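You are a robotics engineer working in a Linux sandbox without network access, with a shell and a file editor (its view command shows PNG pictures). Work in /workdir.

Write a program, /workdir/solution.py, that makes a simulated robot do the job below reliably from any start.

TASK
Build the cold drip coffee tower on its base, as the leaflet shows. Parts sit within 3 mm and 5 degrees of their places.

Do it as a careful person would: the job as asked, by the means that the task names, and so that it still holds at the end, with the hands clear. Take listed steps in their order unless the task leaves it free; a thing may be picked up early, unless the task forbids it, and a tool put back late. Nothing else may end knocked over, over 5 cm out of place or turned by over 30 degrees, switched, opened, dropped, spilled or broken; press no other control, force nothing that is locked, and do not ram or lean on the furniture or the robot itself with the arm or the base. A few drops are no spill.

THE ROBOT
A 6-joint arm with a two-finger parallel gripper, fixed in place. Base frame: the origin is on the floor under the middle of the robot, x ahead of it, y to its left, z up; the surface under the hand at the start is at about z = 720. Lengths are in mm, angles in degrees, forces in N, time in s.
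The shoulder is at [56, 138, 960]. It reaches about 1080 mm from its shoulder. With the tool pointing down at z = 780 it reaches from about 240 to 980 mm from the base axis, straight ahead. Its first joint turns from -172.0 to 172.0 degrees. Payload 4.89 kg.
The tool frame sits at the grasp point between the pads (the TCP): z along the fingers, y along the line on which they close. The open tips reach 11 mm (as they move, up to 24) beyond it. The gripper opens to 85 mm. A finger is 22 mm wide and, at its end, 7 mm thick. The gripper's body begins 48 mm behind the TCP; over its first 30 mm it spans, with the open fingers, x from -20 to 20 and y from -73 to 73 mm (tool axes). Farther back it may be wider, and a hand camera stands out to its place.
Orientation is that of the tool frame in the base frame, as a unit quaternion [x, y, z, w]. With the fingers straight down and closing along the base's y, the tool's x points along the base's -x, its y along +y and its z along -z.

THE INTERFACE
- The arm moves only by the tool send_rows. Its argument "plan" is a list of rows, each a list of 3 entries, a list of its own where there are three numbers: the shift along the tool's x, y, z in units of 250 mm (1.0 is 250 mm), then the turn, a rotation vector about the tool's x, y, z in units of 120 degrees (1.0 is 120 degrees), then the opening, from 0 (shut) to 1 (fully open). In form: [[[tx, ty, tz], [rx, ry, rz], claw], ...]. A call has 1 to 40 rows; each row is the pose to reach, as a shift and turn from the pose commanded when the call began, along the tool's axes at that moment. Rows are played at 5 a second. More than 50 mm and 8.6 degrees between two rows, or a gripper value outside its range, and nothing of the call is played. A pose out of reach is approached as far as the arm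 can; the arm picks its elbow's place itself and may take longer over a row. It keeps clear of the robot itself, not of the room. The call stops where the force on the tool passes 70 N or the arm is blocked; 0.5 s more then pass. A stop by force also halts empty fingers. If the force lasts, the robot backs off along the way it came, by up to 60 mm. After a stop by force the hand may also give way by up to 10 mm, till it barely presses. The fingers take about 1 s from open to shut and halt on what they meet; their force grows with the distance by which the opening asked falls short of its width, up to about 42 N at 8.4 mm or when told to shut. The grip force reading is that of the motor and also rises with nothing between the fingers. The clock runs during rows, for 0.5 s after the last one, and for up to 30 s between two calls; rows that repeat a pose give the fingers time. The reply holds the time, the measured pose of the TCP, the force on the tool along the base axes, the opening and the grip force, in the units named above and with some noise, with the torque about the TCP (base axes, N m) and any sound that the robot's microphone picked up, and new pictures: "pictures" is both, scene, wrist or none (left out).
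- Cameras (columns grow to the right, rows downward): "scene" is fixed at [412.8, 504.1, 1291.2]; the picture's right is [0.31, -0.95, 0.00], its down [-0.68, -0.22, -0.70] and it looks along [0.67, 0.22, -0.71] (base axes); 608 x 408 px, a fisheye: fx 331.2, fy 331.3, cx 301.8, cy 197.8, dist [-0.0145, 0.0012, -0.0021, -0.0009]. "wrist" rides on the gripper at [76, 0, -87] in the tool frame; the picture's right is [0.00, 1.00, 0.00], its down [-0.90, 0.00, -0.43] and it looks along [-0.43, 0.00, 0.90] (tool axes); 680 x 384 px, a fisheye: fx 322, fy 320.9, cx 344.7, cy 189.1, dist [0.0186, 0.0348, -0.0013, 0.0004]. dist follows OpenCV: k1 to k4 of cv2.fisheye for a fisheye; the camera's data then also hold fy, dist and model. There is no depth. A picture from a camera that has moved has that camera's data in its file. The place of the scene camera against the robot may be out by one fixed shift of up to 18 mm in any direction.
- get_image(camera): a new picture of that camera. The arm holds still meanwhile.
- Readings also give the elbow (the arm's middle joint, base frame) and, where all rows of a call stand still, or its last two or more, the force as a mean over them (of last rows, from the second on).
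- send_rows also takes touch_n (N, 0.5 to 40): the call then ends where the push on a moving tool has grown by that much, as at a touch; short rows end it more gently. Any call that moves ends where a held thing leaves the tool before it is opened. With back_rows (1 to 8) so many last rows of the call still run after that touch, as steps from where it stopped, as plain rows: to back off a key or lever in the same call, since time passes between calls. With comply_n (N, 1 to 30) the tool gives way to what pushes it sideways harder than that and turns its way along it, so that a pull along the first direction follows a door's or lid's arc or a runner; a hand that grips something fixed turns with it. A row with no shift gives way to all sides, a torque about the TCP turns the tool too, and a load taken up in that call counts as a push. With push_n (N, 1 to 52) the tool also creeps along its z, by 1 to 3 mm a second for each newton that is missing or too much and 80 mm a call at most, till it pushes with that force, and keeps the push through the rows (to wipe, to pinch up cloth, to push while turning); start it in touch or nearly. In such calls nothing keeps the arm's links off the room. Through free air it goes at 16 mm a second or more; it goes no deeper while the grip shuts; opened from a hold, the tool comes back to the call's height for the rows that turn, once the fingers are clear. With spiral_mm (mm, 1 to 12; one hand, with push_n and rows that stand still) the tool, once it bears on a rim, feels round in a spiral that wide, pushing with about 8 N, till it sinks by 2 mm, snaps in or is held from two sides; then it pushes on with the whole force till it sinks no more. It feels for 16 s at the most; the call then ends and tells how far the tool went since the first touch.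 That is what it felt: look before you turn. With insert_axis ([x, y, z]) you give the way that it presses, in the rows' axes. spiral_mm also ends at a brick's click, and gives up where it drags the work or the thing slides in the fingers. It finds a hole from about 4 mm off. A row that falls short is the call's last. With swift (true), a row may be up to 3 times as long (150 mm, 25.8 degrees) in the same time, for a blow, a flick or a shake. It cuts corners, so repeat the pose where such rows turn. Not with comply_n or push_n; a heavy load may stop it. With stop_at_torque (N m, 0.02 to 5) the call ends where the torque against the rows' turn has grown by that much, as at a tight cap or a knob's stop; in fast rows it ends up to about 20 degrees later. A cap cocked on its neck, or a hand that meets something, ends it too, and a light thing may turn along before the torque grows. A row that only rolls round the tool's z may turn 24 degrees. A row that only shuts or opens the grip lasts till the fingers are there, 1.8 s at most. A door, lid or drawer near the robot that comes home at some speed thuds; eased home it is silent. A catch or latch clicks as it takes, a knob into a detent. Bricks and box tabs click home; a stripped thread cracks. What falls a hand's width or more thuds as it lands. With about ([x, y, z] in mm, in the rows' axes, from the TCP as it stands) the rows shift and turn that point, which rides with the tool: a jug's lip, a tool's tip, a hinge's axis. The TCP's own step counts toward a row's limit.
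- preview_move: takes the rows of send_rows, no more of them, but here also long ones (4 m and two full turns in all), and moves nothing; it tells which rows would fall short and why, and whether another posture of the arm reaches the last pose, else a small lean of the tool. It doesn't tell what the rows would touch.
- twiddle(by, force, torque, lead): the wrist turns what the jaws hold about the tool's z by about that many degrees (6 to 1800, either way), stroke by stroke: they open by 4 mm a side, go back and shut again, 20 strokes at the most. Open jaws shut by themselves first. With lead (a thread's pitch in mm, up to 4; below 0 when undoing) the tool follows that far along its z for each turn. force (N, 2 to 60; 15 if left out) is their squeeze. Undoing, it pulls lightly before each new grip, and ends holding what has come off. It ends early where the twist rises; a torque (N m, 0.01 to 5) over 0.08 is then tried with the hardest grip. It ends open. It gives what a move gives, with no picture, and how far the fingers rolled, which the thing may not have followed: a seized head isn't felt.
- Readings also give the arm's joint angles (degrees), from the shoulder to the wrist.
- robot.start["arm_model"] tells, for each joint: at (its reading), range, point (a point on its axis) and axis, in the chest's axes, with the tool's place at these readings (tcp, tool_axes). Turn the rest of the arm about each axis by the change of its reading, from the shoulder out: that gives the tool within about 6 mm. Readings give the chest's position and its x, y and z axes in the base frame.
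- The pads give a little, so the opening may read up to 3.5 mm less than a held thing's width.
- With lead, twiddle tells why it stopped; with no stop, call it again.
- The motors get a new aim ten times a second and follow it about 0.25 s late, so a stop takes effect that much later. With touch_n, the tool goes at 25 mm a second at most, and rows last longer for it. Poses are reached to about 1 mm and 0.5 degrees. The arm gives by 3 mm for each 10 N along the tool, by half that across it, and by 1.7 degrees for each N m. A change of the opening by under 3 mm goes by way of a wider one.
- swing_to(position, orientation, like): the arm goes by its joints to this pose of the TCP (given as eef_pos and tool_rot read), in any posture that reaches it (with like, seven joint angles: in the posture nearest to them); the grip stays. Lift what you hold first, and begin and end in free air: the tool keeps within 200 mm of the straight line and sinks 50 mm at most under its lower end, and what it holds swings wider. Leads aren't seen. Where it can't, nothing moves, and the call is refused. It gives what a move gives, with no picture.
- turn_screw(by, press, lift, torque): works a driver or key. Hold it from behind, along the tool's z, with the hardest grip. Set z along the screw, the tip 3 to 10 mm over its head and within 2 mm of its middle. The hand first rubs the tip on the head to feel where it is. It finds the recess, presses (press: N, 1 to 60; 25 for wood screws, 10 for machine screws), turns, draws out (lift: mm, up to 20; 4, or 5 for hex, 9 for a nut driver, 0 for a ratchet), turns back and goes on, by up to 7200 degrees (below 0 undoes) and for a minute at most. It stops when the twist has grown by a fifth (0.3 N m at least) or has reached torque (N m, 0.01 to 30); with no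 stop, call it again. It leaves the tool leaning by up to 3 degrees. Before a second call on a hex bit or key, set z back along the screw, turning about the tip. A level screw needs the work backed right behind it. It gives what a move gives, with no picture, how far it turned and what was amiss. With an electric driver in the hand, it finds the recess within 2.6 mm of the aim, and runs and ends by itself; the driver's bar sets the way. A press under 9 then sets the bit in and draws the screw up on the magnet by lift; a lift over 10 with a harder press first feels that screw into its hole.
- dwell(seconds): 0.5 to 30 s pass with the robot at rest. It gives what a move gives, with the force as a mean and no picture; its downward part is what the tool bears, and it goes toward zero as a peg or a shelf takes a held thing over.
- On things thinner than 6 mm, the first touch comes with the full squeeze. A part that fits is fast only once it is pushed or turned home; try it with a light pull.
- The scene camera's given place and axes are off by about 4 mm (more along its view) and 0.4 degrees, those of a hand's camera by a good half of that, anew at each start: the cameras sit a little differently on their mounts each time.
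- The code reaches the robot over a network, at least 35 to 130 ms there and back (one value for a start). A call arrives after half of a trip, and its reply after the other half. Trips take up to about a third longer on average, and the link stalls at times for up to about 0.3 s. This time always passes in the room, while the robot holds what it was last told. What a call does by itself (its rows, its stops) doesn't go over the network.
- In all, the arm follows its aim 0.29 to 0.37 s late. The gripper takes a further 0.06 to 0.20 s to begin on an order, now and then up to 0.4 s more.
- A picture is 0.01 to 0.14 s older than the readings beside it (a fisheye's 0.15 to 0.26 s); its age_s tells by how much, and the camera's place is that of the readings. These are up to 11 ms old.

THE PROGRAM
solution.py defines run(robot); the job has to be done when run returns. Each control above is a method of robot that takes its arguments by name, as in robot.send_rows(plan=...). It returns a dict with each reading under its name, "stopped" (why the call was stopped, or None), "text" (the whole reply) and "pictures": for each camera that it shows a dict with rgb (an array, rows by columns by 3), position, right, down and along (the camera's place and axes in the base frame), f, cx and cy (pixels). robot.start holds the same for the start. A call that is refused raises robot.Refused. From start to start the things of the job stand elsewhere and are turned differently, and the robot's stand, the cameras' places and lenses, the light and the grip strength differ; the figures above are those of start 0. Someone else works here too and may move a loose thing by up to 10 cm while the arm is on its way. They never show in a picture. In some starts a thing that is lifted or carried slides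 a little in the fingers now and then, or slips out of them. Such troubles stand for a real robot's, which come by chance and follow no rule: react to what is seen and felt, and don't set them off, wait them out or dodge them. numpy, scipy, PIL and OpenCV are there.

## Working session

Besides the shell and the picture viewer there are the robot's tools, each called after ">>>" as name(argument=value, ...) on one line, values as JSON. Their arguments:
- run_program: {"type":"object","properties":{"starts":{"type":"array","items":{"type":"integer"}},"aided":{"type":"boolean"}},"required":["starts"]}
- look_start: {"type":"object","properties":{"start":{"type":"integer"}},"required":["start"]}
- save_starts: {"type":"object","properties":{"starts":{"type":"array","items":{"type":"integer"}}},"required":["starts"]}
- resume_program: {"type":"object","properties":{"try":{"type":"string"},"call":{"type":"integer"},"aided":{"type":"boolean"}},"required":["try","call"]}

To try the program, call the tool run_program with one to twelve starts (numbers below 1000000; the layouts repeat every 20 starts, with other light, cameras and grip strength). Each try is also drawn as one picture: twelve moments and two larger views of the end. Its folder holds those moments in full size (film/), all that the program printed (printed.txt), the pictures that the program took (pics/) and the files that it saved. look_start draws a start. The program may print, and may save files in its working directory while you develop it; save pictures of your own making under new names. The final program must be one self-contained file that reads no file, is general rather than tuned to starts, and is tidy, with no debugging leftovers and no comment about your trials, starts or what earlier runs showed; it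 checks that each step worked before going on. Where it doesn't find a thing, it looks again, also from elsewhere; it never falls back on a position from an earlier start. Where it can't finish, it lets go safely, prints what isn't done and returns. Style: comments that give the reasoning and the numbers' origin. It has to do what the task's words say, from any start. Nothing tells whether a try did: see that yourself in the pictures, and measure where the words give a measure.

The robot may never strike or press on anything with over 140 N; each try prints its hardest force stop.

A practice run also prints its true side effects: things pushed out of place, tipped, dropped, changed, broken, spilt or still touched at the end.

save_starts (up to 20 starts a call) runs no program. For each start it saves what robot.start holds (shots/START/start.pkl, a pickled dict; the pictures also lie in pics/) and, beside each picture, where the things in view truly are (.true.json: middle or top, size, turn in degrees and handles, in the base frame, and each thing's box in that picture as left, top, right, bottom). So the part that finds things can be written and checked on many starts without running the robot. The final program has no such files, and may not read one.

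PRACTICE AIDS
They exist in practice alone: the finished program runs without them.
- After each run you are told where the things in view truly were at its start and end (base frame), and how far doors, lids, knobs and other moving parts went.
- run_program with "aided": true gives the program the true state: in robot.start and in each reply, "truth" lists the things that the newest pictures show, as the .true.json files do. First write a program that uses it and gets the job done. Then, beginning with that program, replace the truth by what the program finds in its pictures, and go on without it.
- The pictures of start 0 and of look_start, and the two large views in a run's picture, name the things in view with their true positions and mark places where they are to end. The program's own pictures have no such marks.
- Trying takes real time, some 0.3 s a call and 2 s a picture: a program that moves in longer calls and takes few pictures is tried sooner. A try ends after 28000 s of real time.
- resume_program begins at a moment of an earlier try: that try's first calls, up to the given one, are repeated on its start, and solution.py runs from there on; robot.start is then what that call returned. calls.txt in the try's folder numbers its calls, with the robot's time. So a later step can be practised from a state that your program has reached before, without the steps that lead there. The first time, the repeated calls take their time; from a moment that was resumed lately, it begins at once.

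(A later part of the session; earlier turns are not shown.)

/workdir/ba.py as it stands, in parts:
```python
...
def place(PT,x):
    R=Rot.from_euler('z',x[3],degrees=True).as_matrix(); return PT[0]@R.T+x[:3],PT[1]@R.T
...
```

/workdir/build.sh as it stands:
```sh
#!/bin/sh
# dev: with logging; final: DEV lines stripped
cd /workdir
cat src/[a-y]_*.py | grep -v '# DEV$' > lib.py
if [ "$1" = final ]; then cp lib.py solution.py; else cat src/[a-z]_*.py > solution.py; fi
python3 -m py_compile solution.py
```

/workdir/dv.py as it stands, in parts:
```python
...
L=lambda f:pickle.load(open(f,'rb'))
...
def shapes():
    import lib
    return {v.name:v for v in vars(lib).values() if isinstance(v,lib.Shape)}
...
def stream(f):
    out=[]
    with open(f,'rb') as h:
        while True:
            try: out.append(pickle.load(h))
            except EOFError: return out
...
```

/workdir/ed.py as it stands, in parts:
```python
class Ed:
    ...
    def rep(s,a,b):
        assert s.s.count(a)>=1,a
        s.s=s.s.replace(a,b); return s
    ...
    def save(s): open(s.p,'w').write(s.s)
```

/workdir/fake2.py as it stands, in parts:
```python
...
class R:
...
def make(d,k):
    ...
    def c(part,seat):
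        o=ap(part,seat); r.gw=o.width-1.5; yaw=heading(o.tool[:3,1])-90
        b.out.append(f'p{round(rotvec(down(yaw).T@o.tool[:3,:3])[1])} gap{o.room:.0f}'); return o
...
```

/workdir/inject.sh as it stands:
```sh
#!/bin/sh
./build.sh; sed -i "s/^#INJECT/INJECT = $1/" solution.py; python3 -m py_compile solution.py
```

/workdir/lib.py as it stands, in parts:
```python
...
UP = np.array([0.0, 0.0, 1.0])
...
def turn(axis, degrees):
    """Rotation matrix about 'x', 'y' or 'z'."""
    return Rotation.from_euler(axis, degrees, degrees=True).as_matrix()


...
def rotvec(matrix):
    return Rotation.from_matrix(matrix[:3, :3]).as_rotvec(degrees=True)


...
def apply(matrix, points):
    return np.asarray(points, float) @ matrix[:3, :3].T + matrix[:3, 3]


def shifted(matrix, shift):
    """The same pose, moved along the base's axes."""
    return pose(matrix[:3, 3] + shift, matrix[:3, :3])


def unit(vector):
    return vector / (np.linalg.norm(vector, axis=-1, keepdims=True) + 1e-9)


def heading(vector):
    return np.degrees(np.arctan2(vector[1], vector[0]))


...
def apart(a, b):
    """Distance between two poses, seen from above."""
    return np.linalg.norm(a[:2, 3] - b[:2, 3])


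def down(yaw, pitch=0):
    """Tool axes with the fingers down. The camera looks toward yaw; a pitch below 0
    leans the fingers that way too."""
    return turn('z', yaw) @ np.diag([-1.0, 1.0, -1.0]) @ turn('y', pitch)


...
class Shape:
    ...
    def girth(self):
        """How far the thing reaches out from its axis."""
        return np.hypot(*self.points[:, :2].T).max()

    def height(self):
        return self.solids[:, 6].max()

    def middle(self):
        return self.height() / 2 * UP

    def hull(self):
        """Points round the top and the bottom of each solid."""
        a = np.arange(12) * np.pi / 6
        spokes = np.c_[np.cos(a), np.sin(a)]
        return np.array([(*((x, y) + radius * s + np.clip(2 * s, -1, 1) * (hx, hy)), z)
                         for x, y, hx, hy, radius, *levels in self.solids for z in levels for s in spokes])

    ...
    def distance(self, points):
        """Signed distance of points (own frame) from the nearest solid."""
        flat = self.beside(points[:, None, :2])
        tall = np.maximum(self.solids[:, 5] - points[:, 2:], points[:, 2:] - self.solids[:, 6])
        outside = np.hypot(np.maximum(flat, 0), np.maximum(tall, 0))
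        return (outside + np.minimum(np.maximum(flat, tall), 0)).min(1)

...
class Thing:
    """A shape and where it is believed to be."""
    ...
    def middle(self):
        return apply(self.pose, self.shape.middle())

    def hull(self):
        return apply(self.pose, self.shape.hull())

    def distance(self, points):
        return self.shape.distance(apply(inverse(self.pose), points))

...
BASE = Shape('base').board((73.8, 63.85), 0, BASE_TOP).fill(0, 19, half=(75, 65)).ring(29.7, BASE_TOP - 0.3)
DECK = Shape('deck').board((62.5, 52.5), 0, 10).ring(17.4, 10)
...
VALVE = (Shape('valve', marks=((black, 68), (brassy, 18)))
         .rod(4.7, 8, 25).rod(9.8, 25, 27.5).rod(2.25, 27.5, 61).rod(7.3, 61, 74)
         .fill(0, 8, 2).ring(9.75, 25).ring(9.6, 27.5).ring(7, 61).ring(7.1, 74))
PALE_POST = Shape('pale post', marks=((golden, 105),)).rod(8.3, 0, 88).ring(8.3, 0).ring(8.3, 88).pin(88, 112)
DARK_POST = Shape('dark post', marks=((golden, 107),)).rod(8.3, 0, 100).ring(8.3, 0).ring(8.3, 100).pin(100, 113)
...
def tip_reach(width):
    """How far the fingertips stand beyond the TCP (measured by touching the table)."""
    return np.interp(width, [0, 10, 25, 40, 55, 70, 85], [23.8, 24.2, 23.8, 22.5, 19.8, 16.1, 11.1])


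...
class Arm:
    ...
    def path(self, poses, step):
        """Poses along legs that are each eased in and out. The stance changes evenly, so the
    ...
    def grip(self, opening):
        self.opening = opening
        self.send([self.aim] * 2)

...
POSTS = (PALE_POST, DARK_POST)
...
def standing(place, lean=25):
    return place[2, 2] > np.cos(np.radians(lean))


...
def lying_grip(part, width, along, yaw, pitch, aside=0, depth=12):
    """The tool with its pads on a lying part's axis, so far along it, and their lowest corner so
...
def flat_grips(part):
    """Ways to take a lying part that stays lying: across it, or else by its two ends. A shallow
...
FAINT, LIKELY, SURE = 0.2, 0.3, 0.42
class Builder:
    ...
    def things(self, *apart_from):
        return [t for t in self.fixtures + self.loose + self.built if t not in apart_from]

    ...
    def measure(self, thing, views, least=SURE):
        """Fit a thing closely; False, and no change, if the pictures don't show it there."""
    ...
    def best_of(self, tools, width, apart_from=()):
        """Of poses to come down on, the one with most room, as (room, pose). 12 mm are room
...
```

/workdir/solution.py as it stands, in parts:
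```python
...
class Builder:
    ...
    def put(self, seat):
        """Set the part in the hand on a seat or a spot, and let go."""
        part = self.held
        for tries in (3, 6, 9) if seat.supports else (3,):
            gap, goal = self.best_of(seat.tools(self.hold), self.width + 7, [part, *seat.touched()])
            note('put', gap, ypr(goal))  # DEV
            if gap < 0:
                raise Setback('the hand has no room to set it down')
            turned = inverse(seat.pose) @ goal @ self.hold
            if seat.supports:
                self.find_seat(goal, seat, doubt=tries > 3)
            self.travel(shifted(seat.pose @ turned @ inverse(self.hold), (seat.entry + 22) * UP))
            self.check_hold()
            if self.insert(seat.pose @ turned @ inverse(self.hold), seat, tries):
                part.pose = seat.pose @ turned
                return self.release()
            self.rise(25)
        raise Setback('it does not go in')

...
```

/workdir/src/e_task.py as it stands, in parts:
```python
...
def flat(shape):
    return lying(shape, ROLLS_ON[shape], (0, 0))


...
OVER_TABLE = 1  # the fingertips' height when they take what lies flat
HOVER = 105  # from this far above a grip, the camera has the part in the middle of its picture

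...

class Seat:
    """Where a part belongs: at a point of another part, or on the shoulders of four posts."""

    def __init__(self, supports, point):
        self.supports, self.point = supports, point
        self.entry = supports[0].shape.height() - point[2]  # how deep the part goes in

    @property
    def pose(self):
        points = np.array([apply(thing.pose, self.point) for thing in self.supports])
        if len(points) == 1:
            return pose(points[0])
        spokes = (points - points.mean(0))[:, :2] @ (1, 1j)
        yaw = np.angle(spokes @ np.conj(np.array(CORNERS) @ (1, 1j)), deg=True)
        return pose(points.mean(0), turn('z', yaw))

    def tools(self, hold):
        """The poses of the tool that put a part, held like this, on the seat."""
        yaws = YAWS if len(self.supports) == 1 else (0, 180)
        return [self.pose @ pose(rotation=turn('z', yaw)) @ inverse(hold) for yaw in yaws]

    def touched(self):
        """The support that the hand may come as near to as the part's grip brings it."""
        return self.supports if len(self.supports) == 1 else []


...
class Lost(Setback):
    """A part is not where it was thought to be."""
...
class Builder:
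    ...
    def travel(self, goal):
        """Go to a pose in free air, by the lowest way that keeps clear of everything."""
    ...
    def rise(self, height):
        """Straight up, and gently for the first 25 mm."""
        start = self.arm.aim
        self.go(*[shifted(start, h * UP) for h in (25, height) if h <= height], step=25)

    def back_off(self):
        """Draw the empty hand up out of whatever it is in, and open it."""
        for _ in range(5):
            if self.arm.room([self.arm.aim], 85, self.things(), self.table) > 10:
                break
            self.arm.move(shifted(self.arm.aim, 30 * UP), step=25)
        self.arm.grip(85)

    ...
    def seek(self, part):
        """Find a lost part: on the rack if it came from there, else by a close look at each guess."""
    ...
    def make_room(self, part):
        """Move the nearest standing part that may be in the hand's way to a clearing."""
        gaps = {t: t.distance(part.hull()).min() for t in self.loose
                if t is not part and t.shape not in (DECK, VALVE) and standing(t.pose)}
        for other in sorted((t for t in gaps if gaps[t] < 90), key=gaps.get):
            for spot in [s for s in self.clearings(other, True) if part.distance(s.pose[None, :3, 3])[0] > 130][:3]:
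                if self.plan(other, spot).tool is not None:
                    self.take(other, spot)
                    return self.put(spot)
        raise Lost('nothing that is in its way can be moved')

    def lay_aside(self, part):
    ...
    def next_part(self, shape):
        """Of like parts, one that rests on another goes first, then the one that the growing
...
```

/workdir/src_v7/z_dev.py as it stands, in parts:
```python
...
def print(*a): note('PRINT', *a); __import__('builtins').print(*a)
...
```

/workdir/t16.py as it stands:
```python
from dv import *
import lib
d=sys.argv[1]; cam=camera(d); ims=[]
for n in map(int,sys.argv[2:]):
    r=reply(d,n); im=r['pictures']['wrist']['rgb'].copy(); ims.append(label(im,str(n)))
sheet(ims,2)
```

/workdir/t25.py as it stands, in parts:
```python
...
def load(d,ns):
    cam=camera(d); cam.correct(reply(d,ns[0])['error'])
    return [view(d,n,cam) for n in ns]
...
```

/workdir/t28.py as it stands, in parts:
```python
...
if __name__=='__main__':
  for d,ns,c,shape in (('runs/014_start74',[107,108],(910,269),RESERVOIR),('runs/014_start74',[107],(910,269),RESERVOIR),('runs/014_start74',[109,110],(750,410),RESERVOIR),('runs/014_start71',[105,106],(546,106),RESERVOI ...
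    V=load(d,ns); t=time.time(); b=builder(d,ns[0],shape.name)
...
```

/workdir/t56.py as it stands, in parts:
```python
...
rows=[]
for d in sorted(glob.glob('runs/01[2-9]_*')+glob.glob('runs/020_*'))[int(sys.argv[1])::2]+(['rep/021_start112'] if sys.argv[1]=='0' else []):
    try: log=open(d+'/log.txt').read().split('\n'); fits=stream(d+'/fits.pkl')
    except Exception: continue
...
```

```bash
cd /workdir && timeout 500 python3 replay.py 021_start112 445 src_v7 >/dev/null; cat > t58.py <<'E'
from t28 import *
import re
for d,ns in (('rep/021_start112',(77,83,89,91,93)),('runs/019_start92',(150,)),('runs/014_start74',(75,)),('runs/012_start57',None)):
    if ns is None: continue
    for n in ns:
        v,=load(d,[n]); old=[p for k,a,p,t in stream(d+'/fits.pkl') if k==n and a=='pale post'][0]
        b=object.__new__(Builder); k=[t.shape for t in v.th].index(BASE); b.built=v.th[k:]
        post=min((t for t in v.th if t.shape is PALE_POST),key=lambda t:apart(t.pose,old)); p0=post.pose
        fits=[]; f0=lib.agreement
        def spy(*a): r=f0(*a); fits.append(r); return r
        lib.agreement=spy; ok=b.measure(post,[v],LIKELY); lib.agreement=f0
        print(d,n,ok,np.round(fits[-2:],2),'seat',apply(post.pose,98*UP),'shift',apply(post.pose,98*UP)-apply(p0,98*UP))
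E
python3 t58.py
```

```text
rep/021_start112 77 True [0.52 0.52] seat [522.29 139.66 839.  ] shift [0.31 0.71 0.  ]
rep/021_start112 83 True [0.53 0.53] seat [452.96  66.36 839.  ] shift [-0.5  -0.11  0.  ]
rep/021_start112 89 True [0.53 0.53] seat [510.49  11.21 839.  ] shift [-1.34 -0.36  0.  ]
rep/021_start112 91 True [0.52 0.57] seat [511.32  11.59 839.  ] shift [0.69 0.66 0.  ]
rep/021_start112 93 True [0.53 0.53] seat [511.62  11.66 839.  ] shift [0.23 0.11 0.  ]
runs/019_start92 150 True [0.55 0.55] seat [512.62  12.39 839.  ] shift [-0.26 -0.2   0.  ]
runs/014_start74 75 True [0.5  0.56] seat [728.4  361.12 839.  ] shift [ 0.58 -0.15  0.  ]
```

```bash
cd /workdir && ./inject.sh "{'deck':.4,'valve':.3,'pale post':.1,'dark post':.1}" && sed -i 's/doubt=tries > 3/doubt=True/' solution.py && grep -n "doubt=" solution.py && python3 -m py_compile solution.py
```

```text
1585:                self.find_seat(goal, seat, doubt=True)
```

>>> run_program(starts=[112,116,117,118,119,123], aided=true)

```text
start 112: the program ran to its end; ended at 1142 s after 581 calls; force stops 0; side effects: none; picture: runs/022_start112/film.png
truly, at the start (base frame, mm): tower base middle [518.0, 76.0, 737.0], turned 47.0 degrees; pale post middle [442.0, 387.0, 786.0], turned -57.0 degrees; pale post middle [514.0, 372.0, 786.0], turned -57.0 degrees; pale post middle [529.0, 444.0, 786.0], turned -57.0 degrees; pale post middle [601.0, 430.0, 786.0], turned -57.0 degrees; holed deck middle [723.0, 380.0, 737.0], turned -45.0 degrees; dark post middle [471.0, 344.0, 786.0], turned -57.0 degrees; dark post middle [485.0, 416.0, 786.0], turned -57.0 degrees; dark post middle [557.0, 401.0, 786.0], turned -57.0 degrees; dark post middle [572.0, 473.0, 786.0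], turned -57.0 degrees; holed deck middle [833.0, 270.0, 737.0], turned -45.0 degrees; catch glass middle [742.0, 111.0, 753.0], turned 1.0 degrees; cork ring middle [722.0, -65.0, 727.0], turned -29.0 degrees; coffee chamber middle [396.0, 228.0, 758.0], turned 112.0 degrees; drip spreader middle [561.0, 245.0, 740.0], turned -60.0 degrees; water reservoir middle [678.0, 204.0, 757.0], turned -58.0 degrees
truly, at the end (base frame, mm): tower base middle [518.0, 76.0, 737.0], turned 47.0 degrees; pale post middle [454.0, 67.0, 797.0], turned -60.0 degrees; pale post middle [524.0, 140.0, 797.0], turned -45.0 degrees; pale post middle [582.0, 85.0, 797.0], turned -45.0 degrees; holed deck middle [518.0, 77.0, 944.0], turned -133.0 degrees; dark post middle [523.0, 140.0, 895.0], turned -76.0 degrees; dark post middle [512.0, 13.0, 895.0], turned -105.0 degrees; dark post middle [454.0, 68.0, 895.0], turned -105.0 degrees; dark post middle [582.0, 86.0, 895.0], turned -90.0 degrees; holed deck middle [518.0, 76.0, 834.0], turned 46.0 degrees; catch glass middle [518.0, 76.0, 767.0], turned 2.0 degrees; coffee chamber middle [517.0, 76.0, 863.0], turned 97.0 degrees; drip spreader middle [518.0, 76.0, 894.0], turned -74.0 degrees; water reservoir middle [518.0, 76.0, 974.0], turned -57.0 degrees; drip valve middle [517.0, 76.0, 966.0], turned 80.0 degrees; walnut lid middle [518.0, 76.0, 1019.0], turned 178.0 degrees
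deck: it slipped out of the fingers; trying again
The tower is built.

start 116: the program ran to its end; ended at 1318 s after 676 calls; force stops 0; side effects: none; picture: runs/022_start116/film.png
truly, at the start (base frame, mm): tower base middle [720.0, 321.0, 737.0], turned -48.0 degrees; pale post middle [452.0, 342.0, 786.0], turned -41.0 degrees; pale post middle [526.0, 348.0, 786.0], turned -41.0 degrees; pale post middle [520.0, 421.0, 786.0], turned -41.0 degrees; pale post middle [593.0, 427.0, 786.0], turned -41.0 degrees; holed deck middle [779.0, 458.0, 737.0], turned -45.0 degrees; dark post middle [492.0, 308.0, 786.0], turned -41.0 degrees; dark post middle [486.0, 381.0, 786.0], turned -41.0 degrees; dark post middle [559.0, 387.0, 786.0], turned -41.0 degrees; dark post middle [554.0, 461.0, 786.0], turned -41.0 degrees; holed deck middle [890.0, 348.0, 737.0], turned -45.0 degrees; catch glass middle [712.0, 83.0, 753.0], turned -37.0 degrees; cork ring middle [824.0, 12.0, 727.0], turned 115.0 degrees; coffee chamber middle [667.0, 165.0, 758.0], turned -137.0 degrees; drip spreader middle [604.0, 268.0, 740.0], turned -25.0 degrees; water reservoir middle [982.0, 206.0, 757.0], turned 9.0 degrees
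truly, at the end (base frame, mm): tower base middle [720.0, 321.0, 737.0], turned -48.0 degrees; pale post middle [716.0, 385.0, 797.0], turned -30.0 degrees; pale post middle [657.0, 332.0, 797.0], turned -29.0 degrees; holed deck middle [721.0, 322.0, 834.0], turned -48.0 degrees; dark post middle [716.0, 386.0, 895.0], turned -45.0 degrees; dark post middle [723.0, 258.0, 895.0], turned -77.0 degrees; dark post middle [783.0, 310.0, 895.0], turned -45.0 degrees; dark post middle [657.0, 331.0, 895.0], turned -60.0 degrees; holed deck middle [720.0, 321.0, 944.0], turned 132.0 degrees; catch glass middle [721.0, 322.0, 767.0], turned -22.0 degrees; coffee chamber middle [721.0, 321.0, 863.0], turned -123.0 degrees; drip spreader middle [720.0, 321.0, 894.0], turned -24.0 degrees; water reservoir middle [720.0, 322.0, 974.0], turned 25.0 degrees; drip valve middle [720.0, 321.0, 966.0], turned -109.0 degrees; walnut lid middle [721.0, 322.0, 1019.0], turned -145.0 degrees; shelf rest middle [834.0, 403.0, 726.0], turned -45.0 degrees
pale post: it slipped out of the fingers; trying again
pale post: it slipped out of the fingers; trying again
dark post: it slipped out of the fingers; trying again
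deck: it slipped out of the fingers; trying again
The tower is built.

start 117: the program ran to its end; ended at 1340 s after 651 calls; force stops 0; side effects: none; picture: runs/022_start117/film.png
truly, at the start (base frame, mm): tower base middle [735.0, 283.0, 737.0], turned -45.0 degrees; pale post middle [489.0, 401.0, 786.0], turned -47.0 degrees; pale post middle [563.0, 399.0, 786.0], turned -47.0 degrees; pale post middle [565.0, 472.0, 786.0], turned -47.0 degrees; pale post middle [639.0, 470.0, 786.0], turned -47.0 degrees; holed deck middle [796.0, 432.0, 737.0], turned -46.0 degrees; dark post middle [525.0, 363.0, 786.0], turned -47.0 degrees; dark post middle [527.0, 437.0, 786.0], turned -47.0 degrees; dark post middle [601.0, 434.0, 786.0], turned -47.0 degrees; dark post middle [603.0, 508.0, 786.0], turned -47.0 degrees; holed deck middle [905.0, 320.0, 737.0], turned -46.0 degrees; catch glass middle [719.0, 28.0, 753.0], turned 67.0 degrees; cork ring middle [849.0, 17.0, 727.0], turned 69.0 degrees; coffee chamber middle [668.0, 401.0, 758.0], turned 35.0 degrees; drip spreader middle [575.0, 277.0, 740.0], turned -78.0 degrees; water reservoir middle [555.0, 141.0, 757.0], turned -84.0 degrees
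truly, at the end (base frame, mm): tower base middle [735.0, 283.0, 737.0], turned -45.0 degrees; pale post middle [728.0, 347.0, 797.0], turned -30.0 degrees; pale post middle [672.0, 290.0, 797.0], turned -30.0 degrees; holed deck middle [736.0, 283.0, 834.0], turned -45.0 degrees; dark post middle [672.0, 290.0, 895.0], turned -60.0 degrees; dark post middle [728.0, 346.0, 895.0], turned -60.0 degrees; dark post middle [799.0, 276.0, 895.0], turned -61.0 degrees; holed deck middle [735.0, 282.0, 944.0], turned 135.0 degrees; catch glass middle [734.0, 283.0, 767.0], turned 97.0 degrees; coffee chamber middle [735.0, 283.0, 863.0], turned 50.0 degrees; drip spreader middle [735.0, 283.0, 894.0], turned -78.0 degrees; water reservoir middle [736.0, 283.0, 974.0], turned -69.0 degrees; drip valve middle [735.0, 283.0, 966.0], turned -101.0 degrees; walnut lid middle [736.0, 283.0, 1019.0], turned -35.0 degrees; shelf rest middle [849.0, 374.0, 726.0], turned -46.0 degrees
deck: it slipped out of the fingers; trying again
valve: it slipped out of the fingers; trying again
The tower is built.

start 118: the program ran to its end; ended at 1210 s after 630 calls; force stops 0; side effects: none; picture: runs/022_start118/film.png
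truly, at the start (base frame, mm): tower base middle [629.0, 247.0, 737.0], turned -45.0 degrees; pale post middle [410.0, 369.0, 786.0], turned -41.0 degrees; pale post middle [483.0, 374.0, 786.0], turned -41.0 degrees; pale post middle [479.0, 447.0, 786.0], turned -41.0 degrees; pale post middle [552.0, 452.0, 786.0], turned -41.0 degrees; holed deck middle [687.0, 384.0, 737.0], turned -42.0 degrees; dark post middle [449.0, 335.0, 786.0], turned -41.0 degrees; dark post middle [444.0, 408.0, 786.0], turned -41.0 degrees; dark post middle [518.0, 413.0, 786.0], turned -41.0 degrees; dark post middle [513.0, 486.0, 786.0], turned -41.0 degrees; holed deck middle [803.0, 280.0, 737.0], turned -42.0 degrees; catch glass middle [911.0, 172.0, 753.0], turned -62.0 degrees; cork ring middle [596.0, 35.0, 727.0], turned -159.0 degrees; coffee chamber middle [422.0, 125.0, 758.0], turned -83.0 degrees; drip spreader middle [555.0, 336.0, 740.0], turned -50.0 degrees; water reservoir middle [690.0, 89.0, 757.0], turned -113.0 degrees
truly, at the end (base frame, mm): tower base middle [629.0, 247.0, 737.0], turned -45.0 degrees; pale post middle [636.0, 184.0, 797.0], turned -46.0 degrees; pale post middle [622.0, 311.0, 797.0], turned -30.0 degrees; pale post middle [565.0, 254.0, 797.0], turned -27.0 degrees; holed deck middle [629.0, 247.0, 834.0], turned -45.0 degrees; dark post middle [565.0, 255.0, 895.0], turned -39.0 degrees; dark post middle [636.0, 184.0, 895.0], turned -75.0 degrees; dark post middle [693.0, 240.0, 895.0], turned -63.0 degrees; dark post middle [622.0, 311.0, 895.0], turned -60.0 degrees; holed deck middle [629.0, 248.0, 944.0], turned -45.0 degrees; catch glass middle [629.0, 247.0, 767.0], turned -47.0 degrees; coffee chamber middle [629.0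, 248.0, 863.0], turned -68.0 degrees; drip spreader middle [629.0, 248.0, 894.0], turned -5.0 degrees; water reservoir middle [630.0, 248.0, 974.0], turned -98.0 degrees; drip valve middle [630.0, 247.0, 966.0], turned 93.0 degrees; walnut lid middle [630.0, 247.0, 1019.0], turned 71.0 degrees
pale post: it slipped out of the fingers; trying again
dark post: it slipped out of the fingers; trying again
deck: it slipped out of the fingers; trying again
The tower is built.

start 119: the program ran to its end; ended at 1706 s after 776 calls; force stops 0; side effects: none; picture: runs/022_start119/film.png
truly, at the start (base frame, mm): tower base middle [636.0, 227.0, 737.0], turned 20.0 degrees; pale post middle [417.0, 406.0, 786.0], turned -37.0 degrees; pale post middle [490.0, 417.0, 786.0], turned -37.0 degrees; pale post middle [479.0, 490.0, 786.0], turned -37.0 degrees; pale post middle [552.0, 501.0, 786.0], turned -37.0 degrees; holed deck middle [687.0, 416.0, 737.0], turned -45.0 degrees; dark post middle [459.0, 376.0, 786.0], turned -37.0 degrees; dark post middle [448.0, 448.0, 786.0], turned -37.0 degrees; dark post middle [521.0, 459.0, 786.0], turned -37.0 degrees; dark post middle [510.0, 532.0, 786.0], turned -37.0 degrees; holed deck middle [798.0, 305.0, 737.0], turned -45.0 degrees; catch glass middle [714.0, 39.0, 753.0], turned -23.0 degrees; cork ring middle [555.0, 10.0, 727.0], turned 37.0 degrees; coffee chamber middle [486.0, 126.0, 758.0], turned -48.0 degrees; drip spreader middle [433.0, 279.0, 740.0], turned -56.0 degrees; water reservoir middle [898.0, 176.0, 757.0], turned 124.0 degrees
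truly, at the end (base frame, mm): tower base middle [636.0, 227.0, 737.0], turned 20.0 degrees; pale post middle [669.0, 282.0, 797.0], turned -30.0 degrees; pale post middle [575.0, 247.0, 797.0], turned -30.0 degrees; holed deck middle [636.0, 227.0, 834.0], turned 20.0 degrees; dark post middle [575.0, 248.0, 895.0], turned -45.0 degrees; dark post middle [696.0, 206.0, 895.0], turned -75.0 degrees; dark post middle [669.0, 282.0, 895.0], turned -60.0 degrees; dark post middle [602.0, 172.0, 895.0], turned -75.0 degrees; holed deck middle [635.0, 227.0, 944.0], turned 20.0 degrees; catch glass middle [636.0, 227.0, 767.0], turned 7.0 degrees; cork ring middle [636.0, 228.0, 801.0], turned 69.0 degrees; coffee chamber middle [635.0, 227.0, 863.0], turned -33.0 degrees; drip spreader middle [635.0, 227.0, 894.0], turned -87.0 degrees; water reservoir middle [635.0, 227.0, 974.0], turned 139.0 degrees; drip valve middle [635.0, 227.0, 966.0], turned 116.0 degrees; walnut lid middle [635.0, 227.0, 1019.0], turned 28.0 degrees
pale post: it slipped out of the fingers; trying again
pale post: it is not where it was; trying again
pale post: the fingers met something; trying again
pale post: the hand has no room to take it there; trying again
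pale post: the fingers met something; trying again
deck: it slipped out of the fingers; trying again
The tower is built.

start 123: the program ran to its end; ended at 1761 s after 492 calls; force stops 0; side effects: none; picture: runs/022_start123/film.png
truly, at the start (base frame, mm): tower base middle [645.0, 252.0, 737.0], turned -38.0 degrees; pale post middle [436.0, 331.0, 786.0], turned -45.0 degrees; pale post middle [509.0, 331.0, 786.0], turned -45.0 degrees; pale post middle [509.0, 404.0, 786.0], turned -45.0 degrees; pale post middle [583.0, 404.0, 786.0], turned -45.0 degrees; holed deck middle [723.0, 380.0, 737.0], turned -45.0 degrees; dark post middle [472.0, 294.0, 786.0], turned -45.0 degrees; dark post middle [472.0, 368.0, 786.0], turned -45.0 degrees; dark post middle [546.0, 368.0, 786.0], turned -45.0 degrees; dark post middle [546.0, 441.0, 786.0], turned -45.0 degrees; holed deck middle [833.0, 270.0, 737.0], turned -45.0 degrees; catch glass middle [711.0, -74.0, 753.0], turned -163.0 degrees; cork ring middle [791.0, 166.0, 727.0], turned 136.0 degrees; coffee chamber middle [549.0, 135.0, 758.0], turned 122.0 degrees; drip spreader middle [426.0, 409.0, 740.0], turned 133.0 degrees; water reservoir middle [687.0, 102.0, 757.0], turned 137.0 degrees
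truly, at the end (base frame, mm): tower base middle [645.0, 252.0, 737.0], turned -38.0 degrees; pale post middle [581.0, 251.0, 797.0], turned -17.0 degrees; pale post middle [585.0, 319.0, 728.0], turned -44.0 degrees; pale post middle [630.0, 314.0, 797.0], turned -30.0 degrees; pale post middle [709.0, 252.0, 797.0], turned -30.0 degrees; holed deck middle [723.0, 380.0, 737.0], turned -45.0 degrees; dark post middle [375.0, 134.0, 776.0], turned -60.0 degrees; dark post middle [472.0, 368.0, 786.0], turned -45.0 degrees; dark post middle [375.0, 240.0, 776.0], turned -79.0 degrees; dark post middle [546.0, 441.0, 786.0], turned -45.0 degrees; holed deck middle [833.0, 270.0, 737.0], turned -45.0 degrees; catch glass middle [644.0, 252.0, 767.0], turned -133.0 degrees; cork ring middle [644.0, 252.0, 801.0], turned 136.0 degrees; coffee chamber middle [549.0, 135.0, 758.0], turned 122.0 degrees; drip spreader middle [426.0, 409.0, 740.0], turned 133.0 degrees; water reservoir middle [687.0, 102.0, 757.0], turned 137.0 degrees
pale post: it slipped out of the fingers; trying again
pale post: it is not seen on its seat; trying again
pale post: the hand has no room to take it there; trying again
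pale post: it slipped out of the fingers; trying again
pale post: the hand has no room to take it there; trying again
pale post: the hand has no room to take it there; trying again
pale post: the hand has no room to take it there; trying again
pale post: nothing that is in its way can be moved; trying again
pale post: the hand has no room to take it there; trying again
pale post: nothing that is in its way can be moved; trying again
pale post: the hand has no room to take it there; trying again
pale post: nothing that is in its way can be moved; trying again
pale post: the hand has no room to take it there; trying again
pale post: nothing that is in its way can be moved; trying again
pale post: the hand has no room to take it there; trying again
pale post: nothing that is in its way can be moved; trying again
pale post: the hand has no room to take it there; trying again
pale post: nothing that is in its way can be moved; trying again
Stopped: the pale post could not be fitted. Not fitted: pale post, lower deck, coffee chamber, drip spreader, dark post, dark post, dark post, dark post, upper deck, reservoir, valve, lid.
```

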